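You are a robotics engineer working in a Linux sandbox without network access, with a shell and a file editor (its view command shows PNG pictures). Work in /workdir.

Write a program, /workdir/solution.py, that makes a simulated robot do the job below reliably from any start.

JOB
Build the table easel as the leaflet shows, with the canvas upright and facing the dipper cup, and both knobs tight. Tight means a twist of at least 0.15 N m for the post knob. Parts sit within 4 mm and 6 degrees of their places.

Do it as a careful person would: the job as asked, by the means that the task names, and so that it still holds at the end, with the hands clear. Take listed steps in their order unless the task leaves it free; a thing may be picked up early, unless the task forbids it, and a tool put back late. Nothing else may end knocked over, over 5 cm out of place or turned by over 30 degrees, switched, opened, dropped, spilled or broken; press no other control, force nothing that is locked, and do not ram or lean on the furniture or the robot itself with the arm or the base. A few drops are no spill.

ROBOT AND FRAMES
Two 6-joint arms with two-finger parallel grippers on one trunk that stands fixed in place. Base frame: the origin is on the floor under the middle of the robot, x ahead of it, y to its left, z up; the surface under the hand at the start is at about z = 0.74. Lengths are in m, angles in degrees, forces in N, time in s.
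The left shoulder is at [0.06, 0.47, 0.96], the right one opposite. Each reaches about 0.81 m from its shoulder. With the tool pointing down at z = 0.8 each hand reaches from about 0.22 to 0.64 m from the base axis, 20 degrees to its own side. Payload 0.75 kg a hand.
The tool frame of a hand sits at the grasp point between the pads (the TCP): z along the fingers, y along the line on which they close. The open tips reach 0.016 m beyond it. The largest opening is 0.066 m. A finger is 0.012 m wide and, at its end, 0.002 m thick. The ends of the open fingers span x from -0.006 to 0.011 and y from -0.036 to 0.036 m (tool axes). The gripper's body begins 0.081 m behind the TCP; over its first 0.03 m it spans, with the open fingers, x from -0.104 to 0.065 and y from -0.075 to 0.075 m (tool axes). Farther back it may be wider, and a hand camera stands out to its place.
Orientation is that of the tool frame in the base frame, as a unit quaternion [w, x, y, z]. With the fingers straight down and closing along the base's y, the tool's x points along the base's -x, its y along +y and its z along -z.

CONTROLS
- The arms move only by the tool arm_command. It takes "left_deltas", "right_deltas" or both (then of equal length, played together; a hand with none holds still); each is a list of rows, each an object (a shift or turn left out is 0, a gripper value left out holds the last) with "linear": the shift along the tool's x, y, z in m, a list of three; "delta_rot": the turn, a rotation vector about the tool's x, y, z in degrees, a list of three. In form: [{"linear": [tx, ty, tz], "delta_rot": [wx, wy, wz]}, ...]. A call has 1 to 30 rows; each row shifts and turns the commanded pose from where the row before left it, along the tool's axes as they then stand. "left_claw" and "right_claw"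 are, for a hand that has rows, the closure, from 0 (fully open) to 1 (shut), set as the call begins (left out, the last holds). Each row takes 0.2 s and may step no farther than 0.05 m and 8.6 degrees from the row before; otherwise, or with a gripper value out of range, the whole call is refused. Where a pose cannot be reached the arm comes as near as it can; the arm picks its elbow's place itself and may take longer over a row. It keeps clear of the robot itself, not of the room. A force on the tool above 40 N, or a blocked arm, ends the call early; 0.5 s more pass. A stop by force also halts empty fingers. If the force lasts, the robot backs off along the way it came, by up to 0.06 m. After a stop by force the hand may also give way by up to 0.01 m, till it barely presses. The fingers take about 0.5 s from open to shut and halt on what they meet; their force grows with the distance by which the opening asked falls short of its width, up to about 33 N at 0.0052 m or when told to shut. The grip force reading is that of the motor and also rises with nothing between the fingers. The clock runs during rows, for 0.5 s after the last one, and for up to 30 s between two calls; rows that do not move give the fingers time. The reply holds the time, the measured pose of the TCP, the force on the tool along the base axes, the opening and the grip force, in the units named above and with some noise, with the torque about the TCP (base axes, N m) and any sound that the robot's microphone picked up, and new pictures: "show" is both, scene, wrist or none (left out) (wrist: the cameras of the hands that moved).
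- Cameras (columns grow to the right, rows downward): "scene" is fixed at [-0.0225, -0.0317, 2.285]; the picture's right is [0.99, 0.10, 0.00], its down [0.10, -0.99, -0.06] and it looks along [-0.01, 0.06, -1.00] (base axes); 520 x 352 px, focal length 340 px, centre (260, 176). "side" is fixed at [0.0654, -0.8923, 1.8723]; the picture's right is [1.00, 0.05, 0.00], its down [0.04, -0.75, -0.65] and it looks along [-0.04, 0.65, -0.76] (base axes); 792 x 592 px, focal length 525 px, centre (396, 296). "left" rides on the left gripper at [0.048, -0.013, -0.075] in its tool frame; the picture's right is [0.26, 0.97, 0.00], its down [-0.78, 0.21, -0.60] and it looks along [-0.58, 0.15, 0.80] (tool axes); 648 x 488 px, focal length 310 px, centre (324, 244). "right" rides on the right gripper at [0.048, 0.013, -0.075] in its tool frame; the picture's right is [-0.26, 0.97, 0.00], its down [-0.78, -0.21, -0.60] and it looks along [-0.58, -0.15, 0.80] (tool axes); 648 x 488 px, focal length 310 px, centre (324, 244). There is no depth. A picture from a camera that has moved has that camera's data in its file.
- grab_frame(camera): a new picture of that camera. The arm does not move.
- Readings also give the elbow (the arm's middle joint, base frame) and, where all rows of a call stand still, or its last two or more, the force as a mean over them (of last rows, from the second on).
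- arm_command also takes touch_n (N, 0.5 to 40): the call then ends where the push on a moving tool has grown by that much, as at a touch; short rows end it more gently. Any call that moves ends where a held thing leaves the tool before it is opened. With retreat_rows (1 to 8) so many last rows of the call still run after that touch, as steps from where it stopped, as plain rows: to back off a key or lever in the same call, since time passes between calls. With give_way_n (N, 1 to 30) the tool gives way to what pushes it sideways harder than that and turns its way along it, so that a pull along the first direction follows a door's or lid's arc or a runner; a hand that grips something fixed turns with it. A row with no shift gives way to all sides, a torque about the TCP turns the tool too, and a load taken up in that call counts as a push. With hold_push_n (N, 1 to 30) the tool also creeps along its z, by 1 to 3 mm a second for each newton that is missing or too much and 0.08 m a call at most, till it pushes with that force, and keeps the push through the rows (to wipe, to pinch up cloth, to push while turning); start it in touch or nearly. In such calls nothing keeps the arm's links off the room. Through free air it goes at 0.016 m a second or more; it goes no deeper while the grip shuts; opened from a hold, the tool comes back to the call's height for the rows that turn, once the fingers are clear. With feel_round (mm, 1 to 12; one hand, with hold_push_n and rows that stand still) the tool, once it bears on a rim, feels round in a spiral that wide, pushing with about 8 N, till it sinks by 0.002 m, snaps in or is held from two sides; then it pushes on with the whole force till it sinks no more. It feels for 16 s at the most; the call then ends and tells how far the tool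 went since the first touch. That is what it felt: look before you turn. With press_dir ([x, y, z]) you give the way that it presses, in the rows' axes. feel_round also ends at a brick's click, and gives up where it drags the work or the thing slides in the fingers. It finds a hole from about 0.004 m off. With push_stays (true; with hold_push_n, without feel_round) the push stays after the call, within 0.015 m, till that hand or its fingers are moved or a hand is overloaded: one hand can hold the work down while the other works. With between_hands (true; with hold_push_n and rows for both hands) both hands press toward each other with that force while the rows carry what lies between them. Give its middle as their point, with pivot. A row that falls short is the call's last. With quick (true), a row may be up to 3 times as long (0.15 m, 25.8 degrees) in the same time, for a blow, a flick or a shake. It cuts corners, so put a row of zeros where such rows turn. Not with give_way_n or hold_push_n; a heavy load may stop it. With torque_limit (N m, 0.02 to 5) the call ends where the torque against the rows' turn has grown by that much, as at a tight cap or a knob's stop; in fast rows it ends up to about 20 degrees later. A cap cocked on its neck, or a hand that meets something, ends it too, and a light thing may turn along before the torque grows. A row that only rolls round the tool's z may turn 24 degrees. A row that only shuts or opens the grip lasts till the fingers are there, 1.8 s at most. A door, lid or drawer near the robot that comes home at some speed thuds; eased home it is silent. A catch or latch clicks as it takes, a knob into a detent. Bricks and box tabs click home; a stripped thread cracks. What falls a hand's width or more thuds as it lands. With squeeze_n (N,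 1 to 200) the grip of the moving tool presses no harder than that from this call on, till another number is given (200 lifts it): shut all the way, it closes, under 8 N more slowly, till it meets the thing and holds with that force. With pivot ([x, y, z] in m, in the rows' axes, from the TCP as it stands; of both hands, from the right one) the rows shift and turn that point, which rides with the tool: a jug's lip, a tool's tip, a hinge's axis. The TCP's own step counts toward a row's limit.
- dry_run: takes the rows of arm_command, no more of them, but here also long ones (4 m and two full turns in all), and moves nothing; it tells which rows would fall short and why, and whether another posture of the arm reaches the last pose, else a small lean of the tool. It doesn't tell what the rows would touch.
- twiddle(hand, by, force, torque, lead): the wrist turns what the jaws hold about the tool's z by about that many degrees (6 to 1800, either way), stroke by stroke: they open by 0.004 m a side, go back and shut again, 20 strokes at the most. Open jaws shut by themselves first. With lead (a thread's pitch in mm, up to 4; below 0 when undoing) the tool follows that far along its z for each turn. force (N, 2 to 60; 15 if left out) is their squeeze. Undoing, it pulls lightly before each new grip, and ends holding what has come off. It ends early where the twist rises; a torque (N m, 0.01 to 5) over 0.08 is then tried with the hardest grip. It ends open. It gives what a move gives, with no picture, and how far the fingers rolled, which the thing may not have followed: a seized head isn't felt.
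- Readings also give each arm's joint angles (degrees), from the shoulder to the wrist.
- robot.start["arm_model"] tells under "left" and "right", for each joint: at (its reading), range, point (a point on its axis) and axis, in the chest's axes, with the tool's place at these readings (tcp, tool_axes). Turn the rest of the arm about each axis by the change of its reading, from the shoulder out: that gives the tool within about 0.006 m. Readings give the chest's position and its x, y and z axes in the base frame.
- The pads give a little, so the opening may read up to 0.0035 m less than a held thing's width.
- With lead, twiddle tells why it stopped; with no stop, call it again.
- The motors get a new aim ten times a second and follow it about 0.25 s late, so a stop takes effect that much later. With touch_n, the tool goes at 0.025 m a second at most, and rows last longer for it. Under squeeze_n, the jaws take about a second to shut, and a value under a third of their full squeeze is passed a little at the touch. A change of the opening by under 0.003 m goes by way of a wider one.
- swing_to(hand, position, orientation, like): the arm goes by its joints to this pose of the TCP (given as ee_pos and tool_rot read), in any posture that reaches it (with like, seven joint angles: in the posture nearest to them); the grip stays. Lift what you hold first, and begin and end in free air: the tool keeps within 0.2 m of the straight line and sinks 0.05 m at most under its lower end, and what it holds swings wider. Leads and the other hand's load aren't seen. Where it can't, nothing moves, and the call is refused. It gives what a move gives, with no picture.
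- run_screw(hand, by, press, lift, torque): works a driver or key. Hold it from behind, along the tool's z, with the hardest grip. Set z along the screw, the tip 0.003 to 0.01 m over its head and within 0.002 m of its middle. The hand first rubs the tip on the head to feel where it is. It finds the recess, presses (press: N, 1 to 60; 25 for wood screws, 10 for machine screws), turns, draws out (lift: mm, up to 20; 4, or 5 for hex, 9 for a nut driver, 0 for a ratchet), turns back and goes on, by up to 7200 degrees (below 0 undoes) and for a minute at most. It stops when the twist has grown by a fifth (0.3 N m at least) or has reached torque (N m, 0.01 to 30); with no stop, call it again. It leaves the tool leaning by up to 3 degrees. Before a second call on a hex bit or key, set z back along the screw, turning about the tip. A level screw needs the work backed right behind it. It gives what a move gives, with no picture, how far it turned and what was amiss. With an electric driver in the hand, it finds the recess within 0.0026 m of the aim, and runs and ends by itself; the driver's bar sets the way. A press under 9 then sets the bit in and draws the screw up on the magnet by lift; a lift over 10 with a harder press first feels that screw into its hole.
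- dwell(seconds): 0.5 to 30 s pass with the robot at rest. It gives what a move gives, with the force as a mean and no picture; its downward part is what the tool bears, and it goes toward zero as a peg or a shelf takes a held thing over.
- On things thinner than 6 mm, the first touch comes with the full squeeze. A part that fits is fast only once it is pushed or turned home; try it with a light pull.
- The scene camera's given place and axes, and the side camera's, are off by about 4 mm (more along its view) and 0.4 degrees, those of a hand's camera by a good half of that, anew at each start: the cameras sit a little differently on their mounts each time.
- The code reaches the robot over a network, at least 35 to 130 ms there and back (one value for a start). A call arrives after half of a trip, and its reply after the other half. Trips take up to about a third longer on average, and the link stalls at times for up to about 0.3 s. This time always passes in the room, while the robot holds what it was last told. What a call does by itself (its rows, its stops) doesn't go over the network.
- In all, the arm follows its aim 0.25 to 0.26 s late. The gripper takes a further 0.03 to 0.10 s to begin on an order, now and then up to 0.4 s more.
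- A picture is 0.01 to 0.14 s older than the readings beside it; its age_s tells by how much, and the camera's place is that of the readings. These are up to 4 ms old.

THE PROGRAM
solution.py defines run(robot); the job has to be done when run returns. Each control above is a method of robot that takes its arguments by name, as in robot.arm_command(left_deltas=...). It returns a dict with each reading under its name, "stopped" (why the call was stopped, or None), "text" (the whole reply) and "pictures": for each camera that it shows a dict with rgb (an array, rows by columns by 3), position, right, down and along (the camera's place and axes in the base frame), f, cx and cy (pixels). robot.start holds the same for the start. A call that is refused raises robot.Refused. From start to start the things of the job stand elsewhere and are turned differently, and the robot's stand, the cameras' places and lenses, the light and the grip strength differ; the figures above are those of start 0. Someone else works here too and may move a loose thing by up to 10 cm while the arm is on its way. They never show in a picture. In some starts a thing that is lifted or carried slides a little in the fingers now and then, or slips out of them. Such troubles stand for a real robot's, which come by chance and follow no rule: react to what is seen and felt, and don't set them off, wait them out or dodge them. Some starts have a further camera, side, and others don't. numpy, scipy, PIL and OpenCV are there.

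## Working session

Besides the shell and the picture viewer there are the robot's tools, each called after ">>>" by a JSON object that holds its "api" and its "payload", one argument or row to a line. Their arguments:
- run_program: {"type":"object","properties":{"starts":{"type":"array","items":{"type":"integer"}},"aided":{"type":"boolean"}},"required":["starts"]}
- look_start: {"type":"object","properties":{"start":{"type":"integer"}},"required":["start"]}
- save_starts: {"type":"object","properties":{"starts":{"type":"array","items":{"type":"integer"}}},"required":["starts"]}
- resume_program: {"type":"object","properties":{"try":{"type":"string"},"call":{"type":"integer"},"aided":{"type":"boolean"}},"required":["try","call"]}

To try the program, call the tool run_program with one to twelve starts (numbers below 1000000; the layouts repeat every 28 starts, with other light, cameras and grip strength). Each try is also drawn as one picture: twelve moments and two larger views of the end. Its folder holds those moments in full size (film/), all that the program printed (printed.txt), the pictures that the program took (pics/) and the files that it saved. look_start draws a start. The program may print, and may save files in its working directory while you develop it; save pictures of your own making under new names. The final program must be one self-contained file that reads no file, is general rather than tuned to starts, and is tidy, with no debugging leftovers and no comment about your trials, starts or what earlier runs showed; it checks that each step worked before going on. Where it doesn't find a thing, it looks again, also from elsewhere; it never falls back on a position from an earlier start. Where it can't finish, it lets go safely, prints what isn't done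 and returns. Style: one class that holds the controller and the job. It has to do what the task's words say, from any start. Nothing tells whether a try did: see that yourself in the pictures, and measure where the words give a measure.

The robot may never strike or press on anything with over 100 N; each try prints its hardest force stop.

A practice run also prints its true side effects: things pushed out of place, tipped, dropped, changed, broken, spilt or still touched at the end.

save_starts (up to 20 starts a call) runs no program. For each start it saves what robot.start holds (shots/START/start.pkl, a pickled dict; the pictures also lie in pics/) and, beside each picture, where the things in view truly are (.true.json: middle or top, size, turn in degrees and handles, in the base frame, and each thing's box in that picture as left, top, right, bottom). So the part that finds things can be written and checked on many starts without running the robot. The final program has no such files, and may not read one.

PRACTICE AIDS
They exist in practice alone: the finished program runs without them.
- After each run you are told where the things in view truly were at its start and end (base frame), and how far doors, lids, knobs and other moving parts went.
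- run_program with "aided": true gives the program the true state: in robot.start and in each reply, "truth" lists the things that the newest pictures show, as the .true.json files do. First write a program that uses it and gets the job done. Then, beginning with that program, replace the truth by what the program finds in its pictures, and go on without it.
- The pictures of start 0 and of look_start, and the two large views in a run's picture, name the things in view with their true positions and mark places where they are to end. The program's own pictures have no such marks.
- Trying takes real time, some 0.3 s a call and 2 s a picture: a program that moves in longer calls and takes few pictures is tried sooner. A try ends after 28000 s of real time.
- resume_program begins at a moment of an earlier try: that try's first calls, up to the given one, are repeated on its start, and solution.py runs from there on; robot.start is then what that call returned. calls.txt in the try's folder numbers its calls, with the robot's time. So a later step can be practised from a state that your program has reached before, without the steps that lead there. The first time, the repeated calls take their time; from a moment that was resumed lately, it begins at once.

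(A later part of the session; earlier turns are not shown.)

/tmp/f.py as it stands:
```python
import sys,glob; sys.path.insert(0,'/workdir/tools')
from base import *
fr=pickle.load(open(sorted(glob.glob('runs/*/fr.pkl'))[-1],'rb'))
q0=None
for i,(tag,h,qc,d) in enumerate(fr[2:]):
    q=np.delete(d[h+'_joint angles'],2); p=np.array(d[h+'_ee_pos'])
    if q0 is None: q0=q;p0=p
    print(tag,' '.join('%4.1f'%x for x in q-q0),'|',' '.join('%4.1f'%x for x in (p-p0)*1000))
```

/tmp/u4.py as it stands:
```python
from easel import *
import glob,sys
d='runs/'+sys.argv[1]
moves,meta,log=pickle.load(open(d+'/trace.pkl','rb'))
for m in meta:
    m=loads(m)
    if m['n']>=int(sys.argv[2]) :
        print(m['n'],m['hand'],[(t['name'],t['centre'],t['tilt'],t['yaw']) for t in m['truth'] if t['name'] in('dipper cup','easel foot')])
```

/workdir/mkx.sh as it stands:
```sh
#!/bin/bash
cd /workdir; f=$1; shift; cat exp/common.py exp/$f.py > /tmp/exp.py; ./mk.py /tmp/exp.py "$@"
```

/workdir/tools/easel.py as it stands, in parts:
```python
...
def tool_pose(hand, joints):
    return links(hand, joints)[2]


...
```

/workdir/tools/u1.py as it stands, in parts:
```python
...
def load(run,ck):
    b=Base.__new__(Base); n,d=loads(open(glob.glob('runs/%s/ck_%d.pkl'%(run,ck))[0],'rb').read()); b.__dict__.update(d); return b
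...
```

```bash
cd /workdir && for s in 166 173; do awk '/take rail.*final/{f=1} /CK step knob/{f=0} f' runs/041_start$s/log.txt | grep -E "take|grip|hold|  h |RUB|LOWER|settled" | cut -c1-130; done; awk '/take canvas.*final/{f=1} /CK step clamp/{f=0} f' runs/041_start163/log.txt | grep -E "take|grip|hold|  h |RUB|LOWER|settled" | cut -c1-130
```

```text
[443 837s] take rail right cost 19 tilt 20 [ 498. -327.  740.] final
[460 867s]   settled in 4 [-0.7 -0.9 -0.4]
[461 868s]   grip 22.7 26.1 [ 0.5 -0.8 -0.3  0.1 -0.1 -0. ]
[472 882s]   hold [-2.8  0.1  2.8  0.4  0.3 -0.2] 2
[475 888s]   hold [-0.   0.1  0.1 -0.3 -0.1 -0.1] 2
[479 901s]   settled in 4 [ 0.4 -0.   0.4  0.4 -0.   0.4  0.4 -0.   0.3  0.4 -0.   0.3]
[480 903s]   h 19.2 [-0.3  1.3 -0.7 -0.1  1.3 -0.1] [1.3, 2.0, 3.8]
[481 904s]   hold [ 1.5 -0.4 -1.1 -0.1 -4.5  0.3] 2
[481 904s]   h 24.9 [  0.4   1.3 -13.5   0.3   0.8  -0.1] [1.9, 2.3, 3.6]
[481 904s]   LOWER rail False
[483 908s]   hold [ 0.5 -0.1 -0.  -0.  -0.3 -0. ] 2
[487 921s]   settled in 4 [0.6 0.1 1.1 0.6 0.1 1.1 0.1 0.1 0.8 0.1 0.1 0.8]
[488 923s]   h 17.0 [-0.3 -0.3 -0.1 -0.4 -0.3 -0.6] [4.8, 6.8, 0.4]
[489 924s]   hold [-0.7  0.4  0.7  0.3  0.3 -0.3] 2
[489 924s]   h 17.5 [-1.5 -0.3 -0.  -0.4 -0.3 -1.5] [4.7, 5.8, -1.3]
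[490 927s]   h 1.0 [-0.7  1.  -1.  -0.4  1.  -0.1] [5.5, 8.1, 2.3]
[490 927s]   LOWER rail True
[479 903s] take rail right cost 14 tilt 15 [ 352. -326.  741.] final
[491 924s]   settled in 1 [0.5 0.2 1.2]
[492 926s]   grip 23.1 33.4 [ 0.6  0.1  0.2 -0.1 -0.2  0.1]
[502 940s]   hold [-0.1  0.3 -3.8  0.3  0.2  0.1] 2
[505 946s]   hold [ 0.6 -0.6  1.2 -0.5 -0.6 -0.4] 2
[507 954s]   settled in 2 [-0.3  0.1 -0.5 -0.3  0.1 -0.5  0.5  0.  -0.8  0.5  0.  -0.8]
[508 955s]   h 17.6 [-0.3 -0.2 -0.   0.1 -0.2 -1.2] [6.0, 6.3, 2.3]
[509 956s]   hold [ 0.8  0.6 -0.7  0.5 -5.5  0.3] 2
[509 956s]   h 24.0 [  0.3  -0.8 -14.6   1.7  -0.2  -0.1] [4.4, 5.7, 1.1]
[509 956s]   LOWER rail False
[511 960s]   hold [-0.4  0.  -0.2 -0.   0.1  0. ] 2
[515 974s]   settled in 4 [ 0.4 -1.  -0.9  0.4 -1.  -0.9  0.2 -0.9 -0.7  0.2 -0.9 -0.7]
[516 976s]   h 19.0 [ 1.5 -0.6 -0.2  0.8 -0.6 -0. ] [0.0, -0.1, 1.2]
[517 977s]   hold [-0.2 -0.   0.1 -0.  -0.2 -0. ] 2
[517 977s]   h 18.9 [ 1.  -0.6 -0.5  0.2 -0.5 -0.1] [0.4, -0.5, 0.3]
[518 981s]   h 0.8 [-0.7 -0.3 -0.1  0.  -0.3 -0.4] [0.5, 1.1, 0.7]
[518 981s]   LOWER rail True
[439 792s] take canvas right cost 19 tilt -20 [ 493. -216.  747.] final
[454 820s]   settled in 3 [ 0.6  0.1 -0.1]
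[455 822s]   grip 14.9 21.0 [-1.5  0.5 -2.6 -0.2  0.4  0.3]
[463 832s]   hold [-0.8  0.8  2.2  0.8  0.2 -0.2] 2
[466 841s]   hold [ 0.6  0.1 -0.2  0.1 -0.2  0.2] 2
[470 854s]   settled in 4 [-1.8 -0.6 -2.9 -1.8 -0.6 -2.9 -1.6 -0.6 -2.1 -1.6 -0.6 -2.1]
[471 856s]   h 3.6 [ 2.3  2.  -0.4  1.8  2.  -1.9] [0.6, 0.7, 2.9]
[471 856s]   RUB 2.5
[472 862s]   h 5.3 [ 2.2  3.  -0.4  1.8  3.  -0.9] [-1.2, -4.2, 0.4]
[472 862s]   RUB 5
[473 868s]   h 3.6 [ 2.8  1.6 -0.4  2.6  1.6 -1. ] [-4.3, -5.1, 0.1]
[474 869s]   hold [-0.3 -1.4  0.  -1.1 -0.1 -0.2] 2
[474 869s]   h 4.8 [ 1.5  1.4 -0.5 -0.5  1.4 -1.2] [-3.6, -5.9, 0.9]
[474 869s]   LOWER canvas False
[476 873s]   hold [ 0.1  1.   0.3  0.7 -0.   0.5] 2
[480 886s]   settled in 4 [-0.2 -0.3 -1.  -0.2 -0.3 -1.  -0.4 -0.3 -0.7 -0.4 -0.3 -0.7]
[481 888s]   h 0.5 [ 0.2 -0.9 -0.4  0.1 -0.9 -0.5] [-0.9, -1.2, 1.3]
[482 889s]   hold [ 0.2 -0.7 -0.5 -0.6 -0.  -0.4] 2
[482 889s]   h 0.1 [-0.5 -0.9 -0.4 -1.  -0.9 -0.4] [-0.6, -0.7, 1.7]
[482 889s]   LOWER canvas True
```

```bash
cd /workdir && while pgrep -f mock2.py >/dev/null; do sleep 5; done; tail -3 /tmp/vm2_1.txt; grep -c " ok " /tmp/vm2_1.txt; cp -r src /tmp/src_042; ./mkx.sh knobtest
```

```text
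25 1 ok 693 collar>[379. 136.] rail>[ 383. -277.] cpu 61
26 1 ok 680 ledge>[342. 276.] cpu 81
27 1 ok 612 collar>[306. 181.] ledge>[325. 319.] cpu 53
28
```

>>> {"api": "run_program", "payload": {
  "starts": [179,180,181,182,183,184,185,186,187,188,189,202],
  "aided": true
}}

```text
start 179: the program ran to its end; ended at 911 s after 484 calls; force stops 0; side effects: none; picture: runs/042_start179/film.png
truly, at the start (base frame, m): easel foot middle [0.472, -0.072, 0.759], turned -77.0 degrees; easel post middle [0.525, 0.175, 0.851], turned -80.0 degrees; square collar middle [0.313, 0.165, 0.753], turned 73.0 degrees; easel post middle [0.537, 0.106, 0.851], turned -80.0 degrees; square collar middle [0.649, 0.189, 0.753], turned -99.0 degrees; grooved ledge middle [0.227, 0.201, 0.748], turned -82.0 degrees; landscape canvas middle [0.546, -0.331, 0.791], turned -93.0 degrees; clamp bar middle [0.326, -0.489, 0.748], turned -162.0 degrees; head rail middle [0.207, -0.297, 0.746], turned -91.0 degrees; dipper cup middle [0.248, -0.094, 0.754], turned -48.0 degrees; post knob middle [0.309, -0.327, 0.748], turned 84.0 degrees; post knob middle [0.376, -0.311, 0.748], turned -171.0 degrees; canvas rest middle [0.546, -0.331, 0.748], turned -93.0 degrees; leaflet middle [0.704, -0.312, 0.873], turned -88.0 degrees; post holder middle [0.531, 0.14, 0.753], turned -80.0 degrees
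truly, at the end (base frame, m): easel foot middle [0.352, -0.005, 0.759], turned -92.0 degrees; easel post middle [0.377, 0.075, 0.855], turned 178.0 degrees; square collar middle [0.377, 0.075, 0.791], turned 178.0 degrees; easel post middle [0.371, -0.085, 0.855], turned 178.0 degrees; square collar middle [0.371, -0.085, 0.791], turned 88.0 degrees; grooved ledge middle [0.364, -0.005, 0.812], turned -92.0 degrees; landscape canvas middle [0.373, -0.004, 0.86], turned -92.0 degrees; clamp bar middle [0.373, -0.004, 0.909], turned 88.0 degrees; head rail middle [0.183, -0.293, 0.746], turned -94.0 degrees; dipper cup middle [0.28, -0.18, 0.754], turned -80.0 degrees; post knob middle [0.309, -0.327, 0.748], turned 84.0 degrees; post knob middle [0.376, -0.311, 0.748], turned -171.0 degrees; long frame moulding middle [0.37, 0.49, 0.751], turned -2.0 degrees
Looking again: the fingers missed the rail.
Stopped: the rail cannot be reached.
Not done: rail, knob, knob, cup.

start 180: the program ran to its end; ended at 305 s after 175 calls; force stops 0; side effects: none; picture: runs/042_start180/film.png
truly, at the start (base frame, m): easel foot middle [0.447, 0.123, 0.759], turned 174.0 degrees; easel post middle [0.467, 0.343, 0.851], turned -55.0 degrees; square collar middle [0.313, 0.338, 0.753], turned -18.0 degrees; easel post middle [0.506, 0.285, 0.851], turned -55.0 degrees; square collar middle [0.393, 0.436, 0.753], turned 111.0 degrees; grooved ledge middle [0.232, 0.274, 0.748], turned -105.0 degrees; landscape canvas middle [0.474, -0.196, 0.791], turned -107.0 degrees; clamp bar middle [0.321, -0.178, 0.748], turned 125.0 degrees; dipper cup middle [0.432, -0.04, 0.754], turned 141.0 degrees; post knob middle [0.265, 0.067, 0.748], turned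 24.0 degrees; post knob middle [0.497, -0.079, 0.748], turned 165.0 degrees; post holder middle [0.486, 0.314, 0.753], turned -55.0 degrees; canvas rest middle [0.474, -0.196, 0.748], turned -107.0 degrees; leaflet middle [0.661, -0.253, 0.873], turned -86.0 degrees
truly, at the end (base frame, m): easel foot middle [0.447, 0.123, 0.759], turned 174.0 degrees; easel post middle [0.467, 0.343, 0.851], turned -55.0 degrees; square collar middle [0.313, 0.338, 0.753], turned -18.0 degrees; easel post middle [0.506, 0.285, 0.851], turned -55.0 degrees; square collar middle [0.349, 0.255, 0.753], turned -30.0 degrees; grooved ledge middle [0.594, 0.354, 0.748], turned -60.0 degrees; landscape canvas middle [0.474, -0.196, 0.791], turned -107.0 degrees; clamp bar middle [0.321, -0.178, 0.748], turned 125.0 degrees; dipper cup middle [0.432, -0.04, 0.754], turned 141.0 degrees; post knob middle [0.265, 0.067, 0.748], turned 24.0 degrees; post knob middle [0.497, -0.079, 0.748], turned 165.0 degrees; manikin forearm middle [0.395, -0.56, 0.784], turned -90.0 degrees
Looking again: the rail is not where it was.
Stopped: the rail lies rolled over and cannot be set upright.
Not done: post, post, collar, collar, ledge, canvas, clamp, rail, knob, knob, cup.

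start 181: the program ran to its end; ended at 1685 s after 879 calls; force stops 0; side effects: none; picture: runs/042_start181/film.png
truly, at the start (base frame, m): easel foot middle [0.462, -0.001, 0.759], turned 82.0 degrees; easel post middle [0.527, 0.264, 0.851], turned -61.0 degrees; square collar middle [0.33, 0.412, 0.753], turned 0.0 degrees; easel post middle [0.561, 0.203, 0.851], turned -61.0 degrees; square collar middle [0.378, 0.242, 0.753], turned 64.0 degrees; grooved ledge middle [0.265, 0.271, 0.748], turned -53.0 degrees; landscape canvas middle [0.463, -0.255, 0.791], turned -72.0 degrees; clamp bar middle [0.317, -0.225, 0.748], turned -106.0 degrees; head rail middle [0.224, 0.014, 0.746], turned -94.0 degrees; dipper cup middle [0.325, 0.028, 0.754], turned 24.0 degrees; post knob middle [0.32, 0.102, 0.748], turned -109.0 degrees; post knob middle [0.198, -0.256, 0.748], turned 137.0 degrees; post holder middle [0.544, 0.234, 0.753], turned -61.0 degrees; canvas rest middle [0.463, -0.255, 0.748], turned -72.0 degrees; leaflet middle [0.687, -0.144, 0.873], turned -86.0 degrees
truly, at the end (base frame, m): easel foot middle [0.347, 0.004, 0.759], turned -93.0 degrees; easel post middle [0.373, 0.083, 0.855], turned 177.0 degrees; square collar middle [0.365, -0.077, 0.791], turned -3.0 degrees; easel post middle [0.365, -0.077, 0.855], turned 176.0 degrees; square collar middle [0.373, 0.083, 0.791], turned 177.0 degrees; grooved ledge middle [0.359, 0.004, 0.812], turned -93.0 degrees; landscape canvas middle [0.369, 0.002, 0.86], turned -93.0 degrees; clamp bar middle [0.369, 0.003, 0.909], turned 87.0 degrees; head rail middle [0.369, 0.002, 0.942], turned 87.0 degrees; dipper cup middle [0.304, 0.006, 0.766], turned 97.0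 degrees; post knob middle [0.373, 0.083, 0.956], turned 130.0 degrees; post knob middle [0.365, -0.077, 0.956], turned 152.0 degrees; manikin forearm middle [0.395, -0.56, 0.784], turned -90.0 degrees
The easel is built.

start 182: the program ran to its end; ended at 1560 s after 844 calls; force stops 0; side effects: none; picture: runs/042_start182/film.png
truly, at the start (base frame, m): easel foot middle [0.45, 0.067, 0.759], turned -80.0 degrees; easel post middle [0.633, 0.292, 0.851], turned -100.0 degrees; square collar middle [0.512, 0.467, 0.753], turned -133.0 degrees; easel post middle [0.62, 0.224, 0.851], turned -100.0 degrees; square collar middle [0.27, 0.19, 0.753], turned -23.0 degrees; grooved ledge middle [0.376, 0.397, 0.748], turned -67.0 degrees; landscape canvas middle [0.486, -0.14, 0.791], turned -100.0 degrees; clamp bar middle [0.429, -0.271, 0.748], turned -160.0 degrees; head rail middle [0.297, 0.02, 0.746], turned -83.0 degrees; dipper cup middle [0.405, -0.108, 0.754], turned -67.0 degrees; post knob middle [0.37, -0.182, 0.748], turned 177.0 degrees; post knob middle [0.582, 0.02, 0.748], turned 133.0 degrees; post holder middle [0.627, 0.258, 0.753], turned -100.0 degrees; canvas rest middle [0.486, -0.14, 0.748], turned -100.0 degrees
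truly, at the end (base frame, m): easel foot middle [0.345, -0.002, 0.759], turned -91.0 degrees; easel post middle [0.368, 0.077, 0.855], turned 179.0 degrees; square collar middle [0.368, 0.077, 0.791], turned 180.0 degrees; easel post middle [0.366, -0.083, 0.855], turned 178.0 degrees; square collar middle [0.366, -0.083, 0.791], turned 89.0 degrees; grooved ledge middle [0.357, -0.003, 0.812], turned -91.0 degrees; landscape canvas middle [0.367, -0.003, 0.86], turned -90.0 degrees; clamp bar middle [0.367, -0.002, 0.909], turned -91.0 degrees; head rail middle [0.367, -0.003, 0.942], turned 90.0 degrees; dipper cup middle [0.301, -0.002, 0.766], turned -156.0 degrees; post knob middle [0.366, -0.083, 0.956], turned 65.0 degrees; post knob middle [0.368, 0.077, 0.956], turned -58.0 degrees; manikin forearm middle [0.445, -0.51, 0.784], turned -90.0 degrees
Looking again: the knob is not where it was.
The easel is built.

start 183: the program ran to its end; ended at 1606 s after 801 calls; force stops 0; side effects: none; picture: runs/042_start183/film.png
truly, at the start (base frame, m): easel foot middle [0.457, 0.0, 0.759], turned 176.0 degrees; easel post middle [0.525, 0.3, 0.851], turned -91.0 degrees; square collar middle [0.492, 0.135, 0.753], turned 175.0 degrees; easel post middle [0.524, 0.23, 0.851], turned -91.0 degrees; square collar middle [0.222, 0.359, 0.753], turned 155.0 degrees; grooved ledge middle [0.253, 0.218, 0.748], turned 68.0 degrees; landscape canvas middle [0.509, -0.238, 0.791], turned -65.0 degrees; clamp bar middle [0.318, -0.227, 0.748], turned -89.0 degrees; head rail middle [0.214, -0.148, 0.746], turned 82.0 degrees; dipper cup middle [0.378, 0.281, 0.754], turned -116.0 degrees; post knob middle [0.458, -0.131, 0.748],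 turned 123.0 degrees; post knob middle [0.233, 0.048, 0.748], turned 152.0 degrees; post holder middle [0.525, 0.265, 0.753], turned -91.0 degrees; canvas rest middle [0.509, -0.238, 0.748], turned -65.0 degrees; leaflet middle [0.694, -0.174, 0.873], turned -87.0 degrees
truly, at the end (base frame, m): easel foot middle [0.345, 0.004, 0.759], turned -91.0 degrees; easel post middle [0.368, 0.083, 0.855], turned 178.0 degrees; square collar middle [0.369, 0.084, 0.791], turned 179.0 degrees; easel post middle [0.365, -0.076, 0.855], turned 177.0 degrees; square collar middle [0.365, -0.076, 0.791], turned 179.0 degrees; grooved ledge middle [0.357, 0.004, 0.812], turned -91.0 degrees; landscape canvas middle [0.366, 0.003, 0.86], turned -92.0 degrees; clamp bar middle [0.367, 0.004, 0.909], turned 89.0 degrees; head rail middle [0.367, 0.003, 0.942], turned 89.0 degrees; dipper cup middle [0.3, 0.006, 0.766], turned 143.0 degrees; post knob middle [0.365, -0.076, 0.956], turned 2.0 degrees; post knob middle [0.368, 0.083, 0.956], turned 40.0 degrees; manikin forearm middle [0.395, -0.56, 0.784], turned -90.0 degrees
Looking again: the rail is not where it was.
The easel is built.

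start 184: the program ran to its end; ended at 1644 s after 882 calls; force stops 0; side effects: none; picture: runs/042_start184/film.png
truly, at the start (base frame, m): easel foot middle [0.559, -0.024, 0.759], turned -5.0 degrees; easel post middle [0.532, 0.31, 0.851], turned -71.0 degrees; square collar middle [0.375, 0.089, 0.753], turned -55.0 degrees; easel post middle [0.555, 0.243, 0.851], turned -71.0 degrees; square collar middle [0.702, 0.157, 0.753], turned -133.0 degrees; grooved ledge middle [0.394, 0.289, 0.748], turned 70.0 degrees; landscape canvas middle [0.602, -0.282, 0.791], turned -82.0 degrees; clamp bar middle [0.396, -0.247, 0.748], turned -94.0 degrees; head rail middle [0.328, -0.234, 0.746], turned -78.0 degrees; dipper cup middle [0.311, 0.034, 0.754], turned -6.0 degrees; post knob middle [0.48, 0.099, 0.748], turned -84.0 degrees; post knob middle [0.369, -0.07, 0.748], turned 162.0 degrees; canvas rest middle [0.602, -0.282, 0.748], turned -82.0 degrees
truly, at the end (base frame, m): easel foot middle [0.36, -0.007, 0.759], turned -91.0 degrees; easel post middle [0.383, 0.073, 0.855], turned 178.0 degrees; square collar middle [0.383, 0.072, 0.791], turned 89.0 degrees; easel post middle [0.381, -0.088, 0.855], turned 178.0 degrees; square collar middle [0.381, -0.088, 0.791], turned -91.0 degrees; grooved ledge middle [0.372, -0.007, 0.812], turned -91.0 degrees; landscape canvas middle [0.382, -0.008, 0.86], turned -91.0 degrees; clamp bar middle [0.382, -0.008, 0.909], turned -91.0 degrees; head rail middle [0.383, -0.008, 0.942], turned 89.0 degrees; dipper cup middle [0.315, -0.006, 0.766], turned 72.0 degrees; post knob middle [0.384, 0.072, 0.956], turned -115.0 degrees; post knob middle [0.381, -0.088, 0.956], turned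 -26.0 degrees
Looking again: the foot is not where it was.
The easel is built.

start 185: the program ran to its end; ended at 1681 s after 866 calls; force stops 0; side effects: none; picture: runs/042_start185/film.png
truly, at the start (base frame, m): easel foot middle [0.44, -0.035, 0.759], turned 88.0 degrees; easel post middle [0.435, 0.262, 0.851], turned -79.0 degrees; square collar middle [0.235, 0.022, 0.753], turned -173.0 degrees; easel post middle [0.448, 0.193, 0.851], turned -79.0 degrees; square collar middle [0.248, 0.127, 0.753], turned -123.0 degrees; grooved ledge middle [0.232, 0.274, 0.748], turned 104.0 degrees; landscape canvas middle [0.482, -0.301, 0.791], turned -100.0 degrees; clamp bar middle [0.281, -0.255, 0.748], turned -107.0 degrees; head rail middle [0.399, -0.329, 0.746], turned 97.0 degrees; dipper cup middle [0.314, -0.067, 0.754], turned -4.0 degrees; post knob middle [0.256, -0.044, 0.748], turned -39.0 degrees; post knob middle [0.517, -0.186, 0.748], turned 90.0 degrees; post holder middle [0.441, 0.227, 0.753], turned -79.0 degrees; canvas rest middle [0.482, -0.301, 0.748], turned -100.0 degrees; leaflet middle [0.703, -0.212, 0.873], turned -86.0 degrees
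truly, at the end (base frame, m): easel foot middle [0.338, 0.0, 0.759], turned -86.0 degrees; easel post middle [0.354, 0.081, 0.855], turned -177.0 degrees; square collar middle [0.354, 0.082, 0.791], turned 94.0 degrees; easel post middle [0.366, -0.078, 0.855], turned -177.0 degrees; square collar middle [0.366, -0.078, 0.791], turned -176.0 degrees; grooved ledge middle [0.35, 0.001, 0.812], turned -86.0 degrees; landscape canvas middle [0.36, 0.002, 0.86], turned -86.0 degrees; clamp bar middle [0.36, 0.002, 0.909], turned 94.0 degrees; head rail middle [0.36, 0.002, 0.942], turned 95.0 degrees; dipper cup middle [0.294, -0.003, 0.768], turned 16.0 degrees; post knob middle [0.354, 0.081, 0.956], turned -152.0 degrees; post knob middle [0.366, -0.078, 0.956], turned 79.0 degrees
Looking again: the cup is not where it was.
The easel is built.

start 186: the program ran to its end; ended at 1747 s after 895 calls; force stops 0; side effects: none; picture: runs/042_start186/film.png
truly, at the start (base frame, m): easel foot middle [0.391, 0.105, 0.759], turned -86.0 degrees; easel post middle [0.5, 0.353, 0.851], turned -99.0 degrees; square collar middle [0.23, 0.245, 0.753], turned 45.0 degrees; easel post middle [0.489, 0.284, 0.851], turned -99.0 degrees; square collar middle [0.31, 0.257, 0.753], turned 145.0 degrees; grooved ledge middle [0.344, 0.45, 0.748], turned -96.0 degrees; landscape canvas middle [0.493, -0.181, 0.791], turned -100.0 degrees; clamp bar middle [0.362, -0.157, 0.748], turned 84.0 degrees; head rail middle [0.221, 0.016, 0.746], turned 91.0 degrees; dipper cup middle [0.555, 0.101, 0.754], turned 40.0 degrees; post knob middle [0.53, -0.038, 0.748], turned 116.0 degrees; post knob middle [0.417, -0.155, 0.748], turned -178.0 degrees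; canvas rest middle [0.493, -0.181, 0.748], turned -100.0 degrees; post holder middle [0.494, 0.319, 0.753], turned -99.0 degrees; leaflet middle [0.721, -0.068, 0.873], turned -90.0 degrees
truly, at the end (base frame, m): easel foot middle [0.35, 0.013, 0.759], turned -88.0 degrees; easel post middle [0.375, -0.066, 0.855], turned -90.0 degrees; square collar middle [0.369, 0.094, 0.791], turned -178.0 degrees; easel post middle [0.369, 0.094, 0.855], turned -88.0 degrees; square collar middle [0.375, -0.066, 0.791], turned -88.0 degrees; grooved ledge middle [0.362, 0.014, 0.812], turned -88.0 degrees; landscape canvas middle [0.372, 0.014, 0.86], turned -89.0 degrees; clamp bar middle [0.372, 0.014, 0.909], turned 92.0 degrees; head rail middle [0.372, 0.015, 0.942], turned 92.0 degrees; dipper cup middle [0.305, 0.011, 0.766], turned 110.0 degrees; post knob middle [0.369, 0.094, 0.956], turned -84.0 degrees; post knob middle [0.375, -0.066, 0.956], turned 78.0 degrees; manikin forearm middle [0.395, -0.51, 0.784], turned -90.0 degrees; manikin forearm middle [0.395, -0.57, 0.784], turned -90.0 degrees; manikin shin middle [0.465, -0.51, 0.786], turned -90.0 degrees; manikin foot middle [0.289, -0.548, 0.75], turned -98.0 degrees
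Looking again: the rail is not where it was.
The easel is built.

start 187: the program ran to its end; ended at 1659 s after 898 calls; force stops 0; side effects: none; picture: runs/042_start187/film.png
truly, at the start (base frame, m): easel foot middle [0.433, 0.092, 0.759], turned -71.0 degrees; easel post middle [0.504, 0.404, 0.851], turned -98.0 degrees; square collar middle [0.38, 0.42, 0.753], turned 72.0 degrees; easel post middle [0.495, 0.334, 0.851], turned -98.0 degrees; square collar middle [0.265, 0.3, 0.753], turned -112.0 degrees; grooved ledge middle [0.316, 0.439, 0.748], turned 88.0 degrees; landscape canvas middle [0.47, -0.166, 0.791], turned -91.0 degrees; clamp bar middle [0.363, -0.168, 0.748], turned 104.0 degrees; head rail middle [0.209, -0.06, 0.746], turned -88.0 degrees; dipper cup middle [0.271, 0.044, 0.754], turned 175.0 degrees; post knob middle [0.549, -0.157, 0.748], turned -109.0 degrees; post knob middle [0.272, 0.106, 0.748], turned 148.0 degrees; post holder middle [0.5, 0.369, 0.753], turned -98.0 degrees; canvas rest middle [0.47, -0.166, 0.748], turned -91.0 degrees; leaflet middle [0.704, -0.126, 0.873], turned -90.0 degrees
truly, at the end (base frame, m): easel foot middle [0.35, 0.002, 0.759], turned -103.0 degrees; easel post middle [0.389, 0.075, 0.855], turned 75.0 degrees; square collar middle [0.353, -0.08, 0.791], turned -104.0 degrees; easel post middle [0.353, -0.081, 0.855], turned 75.0 degrees; square collar middle [0.39, 0.075, 0.791], turned -13.0 degrees; grooved ledge middle [0.361, -0.001, 0.812], turned -103.0 degrees; landscape canvas middle [0.371, -0.003, 0.86], turned -103.0 degrees; clamp bar middle [0.371, -0.003, 0.909], turned 77.0 degrees; head rail middle [0.371, -0.003, 0.942], turned -103.0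 degrees; dipper cup middle [0.307, 0.012, 0.766], turned 163.0 degrees; post knob middle [0.353, -0.08, 0.956], turned 157.0 degrees; post knob middle [0.389, 0.075, 0.956], turned -145.0 degrees; manikin forearm middle [0.395, -0.51, 0.784], turned -90.0 degrees; manikin forearm middle [0.395, -0.57, 0.784], turned -90.0 degrees; manikin shin middle [0.465, -0.51, 0.786], turned -90.0 degrees
The easel is built.

start 188: the program ran to its end; ended at 1724 s after 930 calls; force stops 1, the hardest at 40 N; side effects: none; picture: runs/042_start188/film.png
truly, at the start (base frame, m): easel foot middle [0.5, 0.099, 0.759], turned -85.0 degrees; easel post middle [0.562, 0.389, 0.851], turned -82.0 degrees; square collar middle [0.327, 0.15, 0.753], turned -12.0 degrees; easel post middle [0.572, 0.319, 0.851], turned -82.0 degrees; square collar middle [0.705, 0.44, 0.753], turned -144.0 degrees; grooved ledge middle [0.438, 0.358, 0.748], turned 91.0 degrees; landscape canvas middle [0.564, -0.103, 0.791], turned -94.0 degrees; clamp bar middle [0.641, 0.059, 0.748], turned 87.0 degrees; head rail middle [0.634, -0.18, 0.746], turned -89.0 degrees; dipper cup middle [0.468, -0.084, 0.754], turned -134.0 degrees; post knob middle [0.344, 0.04, 0.748], turned -132.0 degrees; post knob middle [0.459, -0.225, 0.748], turned -78.0 degrees; canvas rest middle [0.564, -0.103, 0.748], turned -94.0 degrees; post holder middle [0.567, 0.354, 0.753], turned -82.0 degrees
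truly, at the end (base frame, m): easel foot middle [0.363, 0.001, 0.759], turned -90.0 degrees; easel post middle [0.384, 0.081, 0.855], turned 179.0 degrees; square collar middle [0.385, -0.079, 0.791], turned 90.0 degrees; easel post middle [0.385, -0.079, 0.855], turned 179.0 degrees; square collar middle [0.384, 0.081, 0.791], turned -180.0 degrees; grooved ledge middle [0.375, 0.001, 0.812], turned -90.0 degrees; landscape canvas middle [0.384, 0.002, 0.86], turned -90.0 degrees; clamp bar middle [0.384, 0.001, 0.909], turned 90.0 degrees; head rail middle [0.385, 0.001, 0.942], turned 90.0 degrees; dipper cup middle [0.318, 0.001, 0.766], turned -157.0 degrees; post knob middle [0.384, 0.081, 0.956], turned -137.0 degrees; post knob middle [0.385, -0.079, 0.956], turned 177.0 degrees
   STOPPED 136 swing_to stopped (left hand): the force on the tool passed its limit at 40 N (the readings are
Looking again: the foot is not where it was.
The easel is built.

start 189: the program ran to its end; ended at 1883 s after 990 calls; force stops 0; side effects: none; picture: runs/042_start189/film.png
truly, at the start (base frame, m): easel foot middle [0.371, 0.032, 0.759], turned 75.0 degrees; easel post middle [0.537, 0.275, 0.851], turned -90.0 degrees; square collar middle [0.542, 0.079, 0.753], turned 71.0 degrees; easel post middle [0.537, 0.205, 0.851], turned -90.0 degrees; square collar middle [0.227, 0.094, 0.753], turned -179.0 degrees; grooved ledge middle [0.391, 0.331, 0.748], turned -73.0 degrees; landscape canvas middle [0.399, -0.208, 0.791], turned -78.0 degrees; clamp bar middle [0.292, -0.23, 0.748], turned -87.0 degrees; head rail middle [0.237, -0.136, 0.746], turned -92.0 degrees; dipper cup middle [0.281, 0.25, 0.754], turned -98.0 degrees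; post knob middle [0.525, -0.245, 0.748], turned -177.0 degrees; post knob middle [0.564, -0.131, 0.748], turned 26.0 degrees; canvas rest middle [0.399, -0.208, 0.748], turned -78.0 degrees; post holder middle [0.537, 0.24, 0.753], turned -90.0 degrees; leaflet middle [0.705, -0.217, 0.873], turned -93.0 degrees
truly, at the end (base frame, m): easel foot middle [0.346, 0.001, 0.759], turned -89.0 degrees; easel post middle [0.368, 0.082, 0.855], turned 180.0 degrees; square collar middle [0.369, -0.078, 0.791], turned 90.0 degrees; easel post middle [0.369, -0.079, 0.855], turned 179.0 degrees; square collar middle [0.368, 0.081, 0.791], turned 0.0 degrees; grooved ledge middle [0.358, 0.001, 0.812], turned -89.0 degrees; landscape canvas middle [0.368, 0.002, 0.86], turned -90.0 degrees; clamp bar middle [0.368, 0.001, 0.909], turned 91.0 degrees; head rail middle [0.369, 0.001, 0.942], turned 91.0 degrees; dipper cup middle [0.303, 0.001, 0.766], turned 71.0 degrees; post knob middle [0.369, -0.079, 0.956], turned 81.0 degrees; post knob middle [0.368, 0.082, 0.956], turned 99.0 degrees
   STOPPED 513 swing_to stopped (left hand): the held thing left the tool; the commanded pose is now the measu
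Looking again: the ledge slipped out of the fingers.
The easel is built.

start 202: the program ran to its end; ended at 1022 s after 570 calls; force stops 0; side effects: none; picture: runs/042_start202/film.png
truly, at the start (base frame, m): easel foot middle [0.498, -0.05, 0.759], turned -90.0 degrees; easel post middle [0.492, 0.242, 0.851], turned -67.0 degrees; square collar middle [0.33, -0.076, 0.753], turned -130.0 degrees; easel post middle [0.519, 0.177, 0.851], turned -67.0 degrees; square collar middle [0.643, -0.025, 0.753], turned 1.0 degrees; grooved ledge middle [0.348, 0.261, 0.748], turned 78.0 degrees; landscape canvas middle [0.613, -0.334, 0.791], turned -54.0 degrees; clamp bar middle [0.444, -0.314, 0.748], turned -99.0 degrees; head rail middle [0.33, -0.235, 0.746], turned 88.0 degrees; dipper cup middle [0.38, 0.086, 0.754], turned -92.0 degrees; post knob middle [0.522, -0.432, 0.748], turned 133.0 degrees; post knob middle [0.58, -0.231, 0.748], turned -120.0 degrees; post holder middle [0.505, 0.21, 0.753], turned -67.0 degrees
truly, at the end (base frame, m): easel foot middle [0.366, -0.02, 0.759], turned -92.0 degrees; easel post middle [0.39, 0.059, 0.855], turned 178.0 degrees; square collar middle [0.39, 0.06, 0.791], turned -92.0 degrees; easel post middle [0.386, -0.101, 0.855], turned 178.0 degrees; square collar middle [0.386, -0.1, 0.791], turned -92.0 degrees; grooved ledge middle [0.378, -0.021, 0.812], turned -92.0 degrees; landscape canvas middle [0.567, -0.356, 0.759], turned -54.0 degrees; clamp bar middle [0.444, -0.314, 0.748], turned -99.0 degrees; head rail middle [0.322, -0.325, 0.746], turned 90.0 degrees; dipper cup middle [0.4, 0.177, 0.754], turned -11.0 degrees; post knob middle [0.522, -0.432, 0.748],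 turned 133.0 degrees; post knob middle [0.331, 0.144, 0.753], turned -26.0 degrees
Looking again: the knob is not where it was.
! REFUSED 416 swing_to it found no way there; nothing moved [25.21109241178727, 10.212399013592877, 0.0, 96.46
Looking again: the canvas slipped out of the fingers.
Traceback (most recent call last):
Stopped: the canvas was not found again.
Not done: canvas, clamp, rail, knob, knob, cup.
```

```bash
cd /workdir
grep -h KNOBTEST runs/042_start*/log.txt | cut -c1-110; grep -h KNOBTEST runs/042_start181/log.txt | head -1 | cut -c90-; echo; ./lg 042 180 | grep -E "find|take|Looking|Stopped|site|locate|truth" | cut -c1-130
```

```text
[717 1358s] KNOBTEST stop True rolled 1.8 reading 0.05 yaw 130.0 128.0 grip 33.1 stopped in row 8 (left hand):
[833 1596s] KNOBTEST stop True rolled 2.5 reading -0.02 yaw 152.0 152.0 grip 33.0 stopped in row 9 (right hand
[659 1210s] KNOBTEST stop True rolled 1.3 reading 0.05 yaw -58.0 -59.0 grip 24.6 stopped in row 7 (left hand):
[795 1469s] KNOBTEST stop True rolled 0.5 reading -0.02 yaw 65.0 65.0 grip 25.3 stopped in row 5 (right hand):
[636 1266s] KNOBTEST stop True rolled 1.2 reading 0.04 yaw 40.0 39.0 grip 31.9 stopped in row 7 (left hand): t
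[756 1515s] KNOBTEST stop True rolled 1.1 reading -0.01 yaw 2.0 2.0 grip 31.8 stopped in row 6 (right hand): t
[708 1305s] KNOBTEST stop True rolled 1.0 reading 0.01 yaw -115.0 -116.0 grip 33.3 stopped in row 6 (left hand
[832 1548s] KNOBTEST stop True rolled 0.1 reading 0.01 yaw -26.0 -26.0 grip 33.0 stopped in row 5 (right hand)
[683 1318s] KNOBTEST stop True rolled 0.5 reading 0.04 yaw -153.0 -153.0 grip 31.9 stopped in row 6 (left hand
[797 1550s] KNOBTEST stop True rolled 0.4 reading 0.03 yaw 80.0 79.0 grip 31.8 stopped in row 5 (right hand): 
[726 1400s] KNOBTEST stop True rolled 1.3 reading 0.02 yaw -84.0 -86.0 grip 33.2 stopped in row 7 (left hand):
[844 1649s] KNOBTEST stop True rolled 0.2 reading 0.04 yaw 78.0 78.0 grip 33.0 stopped in row 4 (right hand): 
[733 1337s] KNOBTEST stop True rolled 0.4 reading 0.06 yaw -146.0 -146.0 grip 26.9 stopped in row 6 (left hand
[847 1566s] KNOBTEST stop True rolled 1.8 reading 0.01 yaw 158.0 157.0 grip 27.5 stopped in row 8 (right hand)
[766 1408s] KNOBTEST stop True rolled 1.5 reading 0.04 yaw -137.0 -138.0 grip 30.6 stopped in row 7 (left hand
[881 1634s] KNOBTEST stop True rolled 3.2 reading 0.02 yaw 177.0 176.0 grip 31.1 stopped in row 11 (right hand
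[822 1562s] KNOBTEST stop True rolled 1.4 reading 0.05 yaw 99.0 97.0 grip 33.8 stopped in row 7 (left hand): t
[943 1794s] KNOBTEST stop True rolled 0.1 reading -0.00 yaw 82.0 81.0 grip 33.1 stopped in row 5 (right hand):
in row 8 (left hand): the torque grew by the amount asked; the commanded pose is now the measured one

[102 146s] find holder [490. 311. 739.] 124 m 0.21 s 0.62/594 err 5/1 
[102 146s] find canvas [ 472. -200.  746.] 73 m 0.53 s 0.84/201 err 5/180 
[102 146s] find ledge [235. 273. 741.] -106 m 0.66 s 0.90/959 err 3/1 
[102 146s] find rail [ 321. -179.  740.] 125 m 0.21 s 0.59/420 err 143/27 
[102 146s] find clamp [ 194. -242.  740.] 98 m 0.08 s 0.38/211 err 142/27 
[102 146s] find collar [316. 337. 740.] 72 m 0.64 s 0.93/437 err 3/0 
[102 146s] find collar [398. 434. 740.] 20 m 0.60 s 0.95/393 err 5/1 
[102 146s] find cup [432. -43. 740.] 12 m 0.63 s 0.88/301 err 3/6 
[102 146s] find leaflet [ 660. -259.  740.] -87 m 0.34 s 0.82/59 err 6/1 
[102 146s] find knob [496. -83. 740.] 5 m 0.59 s 0.95/281 err 4/5 
[102 146s] find knob [265.  65. 740.] 5 m 0.55 s 0.91/316 err 2/4 
[102 146s] site [340.   0.] -90.0 front 190.0
[102 146s] take collar left cost 36 tilt 40 [398. 434. 740.] [350. 250.]
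[108 185s]   locate collar [4.4 0.1 1.  0.2] sup 0.91/77 err 9/0
[128 220s]   locate collar [-0.7 -0.   0.9 -0.4] sup 0.78/78 err 5/0
[128 220s] take ledge left cost 66 tilt 44 [235. 273. 741.] [600. 350.]
[133 231s]   locate ledge [ 2.   0.6  0.2 -0.2] sup 0.88/134 err 4/1
[154 268s]   locate ledge [ 2.1 -0.9  1.6 -0.8] sup 0.88/139 err 9/1
[154 268s] take rail right cost 45 tilt 15 [ 321. -179.  740.] [ 300. -225.]
[161 281s]   locate rail [ 0.  0. -0. -0.] sup 0.19/40 err 143/27
Looking again: the rail is not where it was.
[173 293s] find rail [ 319. -179.  742.] 126 m 0.14 s 0.48/260 err 143/28 
[173 293s] find rail [ 318. -181.  745.] -55 m 0.35 s 0.74/131 err 141/27 roll 90 pitch 0
Stopped: the rail lies rolled over and cannot be set upright.
```

```bash
cd /workdir && ./lg 042 179 | grep -E "find rail|site" | cut -c1-140;  awk '/CK step rail/{f=1} f' runs/042_start179/log.txt | grep -E "^\[|Looking|truth" | cut -c1-140; echo; awk '/CK step cup/{f=1} f' runs/042_start185/log.txt | grep -E "take|grip|hold|  h |RUB|LOWER|settled|SEAT" | cut -c1-170; ./py /tmp/u4.py 042_start185 835 | cut -c1-150 | grep left
```

```text
[98 141s] find rail [ 203. -293.  740.] 90 m 0.64 s 0.95/355 err 5/1 
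[98 141s] site [340.   0.] -90.0 front 184.0
[483 883s] find rail [ 187. -130.  740.] 89 m 0.04 s 0.35/295 err 163/3 
[483 883s] find rail [ 191. -297.  749.] -94 m 0.27 s 0.60/111 err 12/1 roll 90 pitch 0
[483 883s] find rail [ 188. -139.  744.] 89 m 0.07 s 0.42/279 err 154/3 roll 0 pitch -5
[483 883s] find rail [ 180. -292.  746.] 87 m 0.34 s 0.77/279 err 7/1 roll 0 pitch -3
[483 883s] find rail [ 182. -292.  756.] 88 m 0.13 s 0.49/301 err 16/2 roll 0 pitch -11
[483 883s] find rail [ 180. -295.  754.] 87 m 0.33 s 0.67/129 err 15/1 roll 90 pitch -5
[483 883s] find rail [ 180. -293.  758.] 87 m 0.33 s 0.67/150 err 19/1 roll 90 pitch -9
[483 883s] find rail [ 181. -294.  766.] 88 m 0.28 s 0.63/152 err 26/2 roll 90 pitch -12
[456 838s] CK step rail rss 266 cpu 175
[456 838s] take rail right cost 148 tilt -10 [ 203. -293.  740.] [ 325. -250.]
[465 857s]   locate rail [ 0.2  0.3 -0.4  0.2] sup 0.93/44 err 6/1
[469 866s]   settled in 2 [-0.3  0.1  4.9]
Looking again: the fingers missed the rail.
[472 872s] CK seek rail cpu 179
[472 872s]   at [ 203. -293.  740.]
[483 883s] find rail [ 187. -130.  740.] 89 m 0.04 s 0.35/295 err 163/3 
[483 883s] find rail [ 191. -297.  749.] -94 m 0.27 s 0.60/111 err 12/1 roll 90 pitch 0
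[483 883s] find rail [ 188. -139.  744.] 89 m 0.07 s 0.42/279 err 154/3 roll 0 pitch -5
[483 883s] find rail [ 180. -292.  746.] 87 m 0.34 s 0.77/279 err 7/1 roll 0 pitch -3
[483 883s] find rail [ 182. -292.  756.] 88 m 0.13 s 0.49/301 err 16/2 roll 0 pitch -11
[483 883s] find rail [ 180. -295.  754.] 87 m 0.33 s 0.67/129 err 15/1 roll 90 pitch -5
[483 883s] find rail [ 180. -293.  758.] 87 m 0.33 s 0.67/150 err 19/1 roll 90 pitch -9
[483 883s] find rail [ 181. -294.  766.] 88 m 0.28 s 0.63/152 err 26/2 roll 90 pitch -12
    truth head rail [0.183, -0.293, 0.746] -94.0 0 [0.74, 0.752] 
[483 883s] CK step rail rss 266 cpu 205
[483 883s] CK withdraw cpu 206
[484 911s] CK end cpu 206

[800 1554s] take cup right cost 14 tilt 30 [ 249. -148.  740.] final
[820 1584s] take cup right cost 16 tilt 30 [ 229. -235.  740.] final
[831 1609s]   settled in 3 [ 0.3  0.2 -0.4]
[832 1611s]   grip 36.1 31.7 [ 0.4  0.5 -0.7  0.1 -0.3  0.2]
[845 1635s]   hold [-1.9  0.9  0.1  0.1  0.5 -0. ] 2
[848 1641s]   hold [ 0.6 -0.2  1.2  0.5  1.   0. ] 2
[852 1655s]   settled in 4 [-0.   0.5 -0.9 -0.1  0.4 -0.9 -0.   0.5 -1.  -0.1  0.5 -1.1]
[853 1657s]   h 4.3 [ 0.1 -0.1  0. ] [-0.2, -0.5, 4.7]
[854 1658s]   hold [ 1.2 -0.3  0.5 -0.3 -0.3  0. ] 2
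[854 1658s]   h 4.3 [-0.7  0.2 -0. ] [-0.3, 0.0, 5.0]
[854 1658s]   LOWER cup True
[857 1665s]   foot 0.6 0.2 -0.1 0.1 0.2 0.3 | foot 0.71/137 post 0.86/15 post 0.74/6 cup 0.48/74 SEAT 0.2 0.4 0.6 -0.2 0.0 -0.2
845 left [('easel foot', [0.338, 0.0, 0.759], 0, -86.0), ('dipper cup', [0.295, -0.002, 0.81], 1, 16.0)]
848 left [('easel foot', [0.338, 0.0, 0.759], 0, -86.0), ('dipper cup', [0.293, -0.003, 0.781], 0, 16.0)]
854 left [('easel foot', [0.338, 0.0, 0.759], 0, -86.0), ('dipper cup', [0.293, -0.002, 0.77], 1, 15.0)]
857 left [('easel foot', [0.338, 0.0, 0.759], 0, -86.0), ('dipper cup', [0.294, -0.003, 0.768], 6, 16.0)]
```

```bash
cd /workdir && awk '/CK step canvas/{f=1} f' runs/042_start202/log.txt | grep -E "^\[|Looking|truth|STOPP" | cut -c1-150 | head -24; cat > /tmp/u9.py <<'EOF'
from easel import *
import glob,sys
d='runs/'+sys.argv[1]; a,b=int(sys.argv[2]),int(sys.argv[3])
moves,meta,log=pickle.load(open(d+'/trace.pkl','rb'))
L={n:r for n,name,k,r in log}
for n,kind,hand,q0,a0,aims,q1,ld in moves:
    if a<=n<=b:
        r=L[n]; T=tool_pose(hand,q1); print(n,kind,hand[0],ld,q1.round(0),T[:3,3].round(0),'miss',(T[:3,3]-tool_pose(hand,aims[-1])[:3,3]).round(0),r[hand+'_ft_force'],'w %.1f'%(r[hand+'_gripper_width']*1000),r[hand+'_grasp_force'],'t %.1f'%r['time'],[l for l in r['text'].split('\n') if 'ound' in l or 'heard' in l])
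EOF
./py /tmp/u9.py 042_start202 540 556 | cut -c1-200; ./py /tmp/u9.py 042_start179 464 473 | cut -c1-200
```

```text
[512 928s] CK step canvas rss 264 cpu 169
[512 928s] take canvas right cost 40 tilt -10 [ 614. -335.  746.] final
[522 942s]   locate canvas [ 1.5  1.2 -0.2 -1. ] sup 0.80/23 err 3/1
[528 957s]   settled in 4 [-4.5 -0.5 -4.1]
[529 958s]   grip 14.7 28.8 [-2.9  0.5 -5.   0.1  0.7  0.2]
Looking again: the canvas slipped out of the fingers.
[530 961s] CK seek canvas cpu 170
[530 961s]   at [ 618. -333.  797.]
[546 981s] find canvas [ 700. -268.  746.] -91 m 0.05 s 0.32/115 err 109/37 
[546 981s] find canvas [ 697. -259.  747.] 90 m 0.04 s 0.28/101 err 113/144 roll -0 pitch -1
[546 981s] find canvas [ 696. -259.  748.] -90 m 0.04 s 0.28/101 err 112/36 roll 0 pitch 1
[569 1022s] find canvas [ 237. -518.  746.] 90 m 0.03 s 0.25/40 err 369/144 
[569 1022s] find canvas [ 260. -211.  748.] -90 m 0.07 s 0.36/51 err 341/36 roll -0 pitch -0
[569 1022s] find canvas [397.  99. 748.] 178 m 0.05 s 0.30/46 err 484/128 roll 0 pitch 1
    truth landscape canvas [0.567, -0.356, 0.759] -54.0 105 [0.74, 0.778] 
[569 1022s] CK withdraw cpu 193
[569 1022s] CK end cpu 193
541 swing r None [14. 18. 87. 12. 71.  9.] [ 495. -322.  956.] miss [-4. -2. -7.] [-4.3, -1.8, -0.6] w 40.1 0.1 t 975.9 []
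543 swing r None [ 7. 21. 85. 16. 56. 58.] [ 566. -363.  954.] miss [-5. -0. -8.] [-4.6, -0.9, 0.6] w 40.1 0.0 t 978.2 []
545 swing r None [12. 21. 86. 22. 52. 57.] [ 561. -306.  951.] miss [-1.  0. -3.] [0.3, 0.4, 1.7] w 40.1 0.1 t 980.1 []
547 swing r None [11.  4. 89. 15. 69. 38.] [ 487. -338. 1053.] miss [  3.   2. -12.] [5.5, 1.4, 0.5] w 40.1 0.2 t 992.5 []
548 swing r None [ 10. -13.  92.   8.  84.  19.] [ 393. -382. 1132.] miss [ 3.  2. -7.] [4.0, 1.1, 1.8] w 40.1 0.0 t 993.7 []
549 swing r None [ 10. -30.  95.   0. 100.  -0.] [ 282. -431. 1182.] miss [ 3.  1. -3.] [2.1, -0.1, 2.4] w 40.1 0.0 t 994.8 []
550 swing l None [ 10. -21. 119.  10.  93.  -4.] [ 260.  400. 1028.] miss [-0.  2.  1.] [1.2, -0.3, 1.7] w 62.5 0.1 t 996.2 []
552 swing l None [ 12.  -8. 114.  12.  49.  79.] [ 438.  357. 1006.] miss [-5.  2. -7.] [-3.5, 1.4, -0.3] w 62.5 0.1 t 999.0 []
554 swing l None [21. 12. 97. 41. 42. 87.] [505. 203. 996.] miss [-4.  3. -9.] [-3.6, 1.8, 0.3] w 62.5 0.1 t 1001.3 []
556 swing l None [25. 13. 94. 43. 76. 94.] [383. 175. 998.] miss [-2.  2. -6.] [-3.1, 1.3, -0.3] w 62.5 0.1 t 1004.5 []
464 swing r None [ 45.  12. 133.   5.  52. -44.] [ 217. -293.  805.] miss [ 2.  0. -0.] [0.0, 0.1, 1.1] w 40.0 0.0 t 856.6 []
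466 steer r None [ 45.  13. 133.   5.  52. -44.] [ 217. -293.  802.] miss [ 1. -1. -1.] [0.7, 0.9, 1.1] w 40.0 0.2 t 858.8 []
467 steer r None [ 45.  20. 133.   6.  43. -46.] [ 216. -292.  762.] miss [ 0. -1. -1.] [0.8, -0.1, 2.1] w 40.0 0.1 t 860.8 []
468 steer r None [ 45.  21. 133.   6.  44. -45.] [ 214. -294.  760.] miss [-4. -5.  2.] [-4.6, -6.7, 15.8] w 39.3 0.1 t 863.5 []
469 steer r None [ 45.  20. 133.   6.  44. -46.] [ 215. -293.  761.] miss [-4. -4. -1.] [-1.9, -2.0, 2.2] w 40.2 0.1 t 866.4 []
470 steer r None [ 45.  20. 133.   6.  44. -46.] [ 218. -290.  762.] miss [-1. -1. -0.] [0.3, -0.8, 2.1] w 0.0 25.1 t 868.3 []
471 steer r None [ 45.  20. 133.   6.  43. -46.] [ 219. -290.  761.] miss [-0. -1. -1.] [1.3, 1.2, 0.4] w 40.0 0.0 t 870.1 []
472 steer r None [ 45.  12. 133.   5.  52. -44.] [ 216. -295.  806.] miss [-6. -6. -7.] [0.0, -0.3, -3.4] w 40.0 0.1 t 871.9 []
473 swing r None [ 27.  -9. 114.   2.  76. -22.] [ 321. -326.  989.] miss [ -3.  -0. -11.] [-0.3, 0.7, -2.1] w 40.0 0.0 t 873.1 []
```

```bash
cd /workdir && ls runs/042_start202/pics/*.png | tail -8; ls runs/042_start179/pics/*.png | tail -6; ls runs/042_start180/pics/*.png | wc -l; cat tools/off.py
```

```text
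runs/042_start202/pics/607_left.png
runs/042_start202/pics/610_left.png
runs/042_start202/pics/612_left.png
runs/042_start202/pics/614_left.png
runs/042_start202/pics/618_right.png
runs/042_start202/pics/620_right.png
runs/042_start202/pics/622_right.png
runs/042_start202/pics/624_right.png
runs/042_start179/pics/506_right.png
runs/042_start179/pics/515_right.png
runs/042_start179/pics/527_right.png
runs/042_start179/pics/530_right.png
runs/042_start179/pics/532_right.png
runs/042_start179/pics/534_right.png
37
import sys,glob; sys.path.insert(0,'/workdir/tools')
from easel import *
KEEP=False
class NoRobot:
    start={'time':0}; Refused=Exception
def load(run,n,cls=Base): return cls(NoRobot(),open(glob.glob('/workdir/runs/%s*/ck_%s.pkl'%(run,n))[0],'rb').read())
def views(run,c=None):
    d=glob.glob('/workdir/runs/%s*'%run)[0]; out=[]
    F={h:sorted((f for f in glob.glob(d+'/pics/*_%s.png'%h)),key=lambda f:int(f.split('/')[-1].split('_')[0])) for h in HANDS}
    for b in pickle.load(open(d+'/trace.pkl','rb'))[1]:
        m=loads(b); v=Record(**m); out.append(v)
    for v in out[::-1]: v.file=F[v.hand].pop()
    return out
def ready(v,tune=None):
    tune=v.tune if tune is None else tune
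    v.rgb=cv2.imread(v.file)[...,::-1]; v.image=cv2.GaussianBlur(np.ascontiguousarray(v.rgb),(0,0),.7); v.focal=309.7; v.centre=np.array([323.5,243.5]); v.maps=None; v.rgb=v.rgb if KEEP else None
    mount=tuned_mount(v.hand,tune); v.pose=tuned_tool(v.hand,tune,v.joints)@mount; v.free=finger_free(v,mount,v.opening); return v
```

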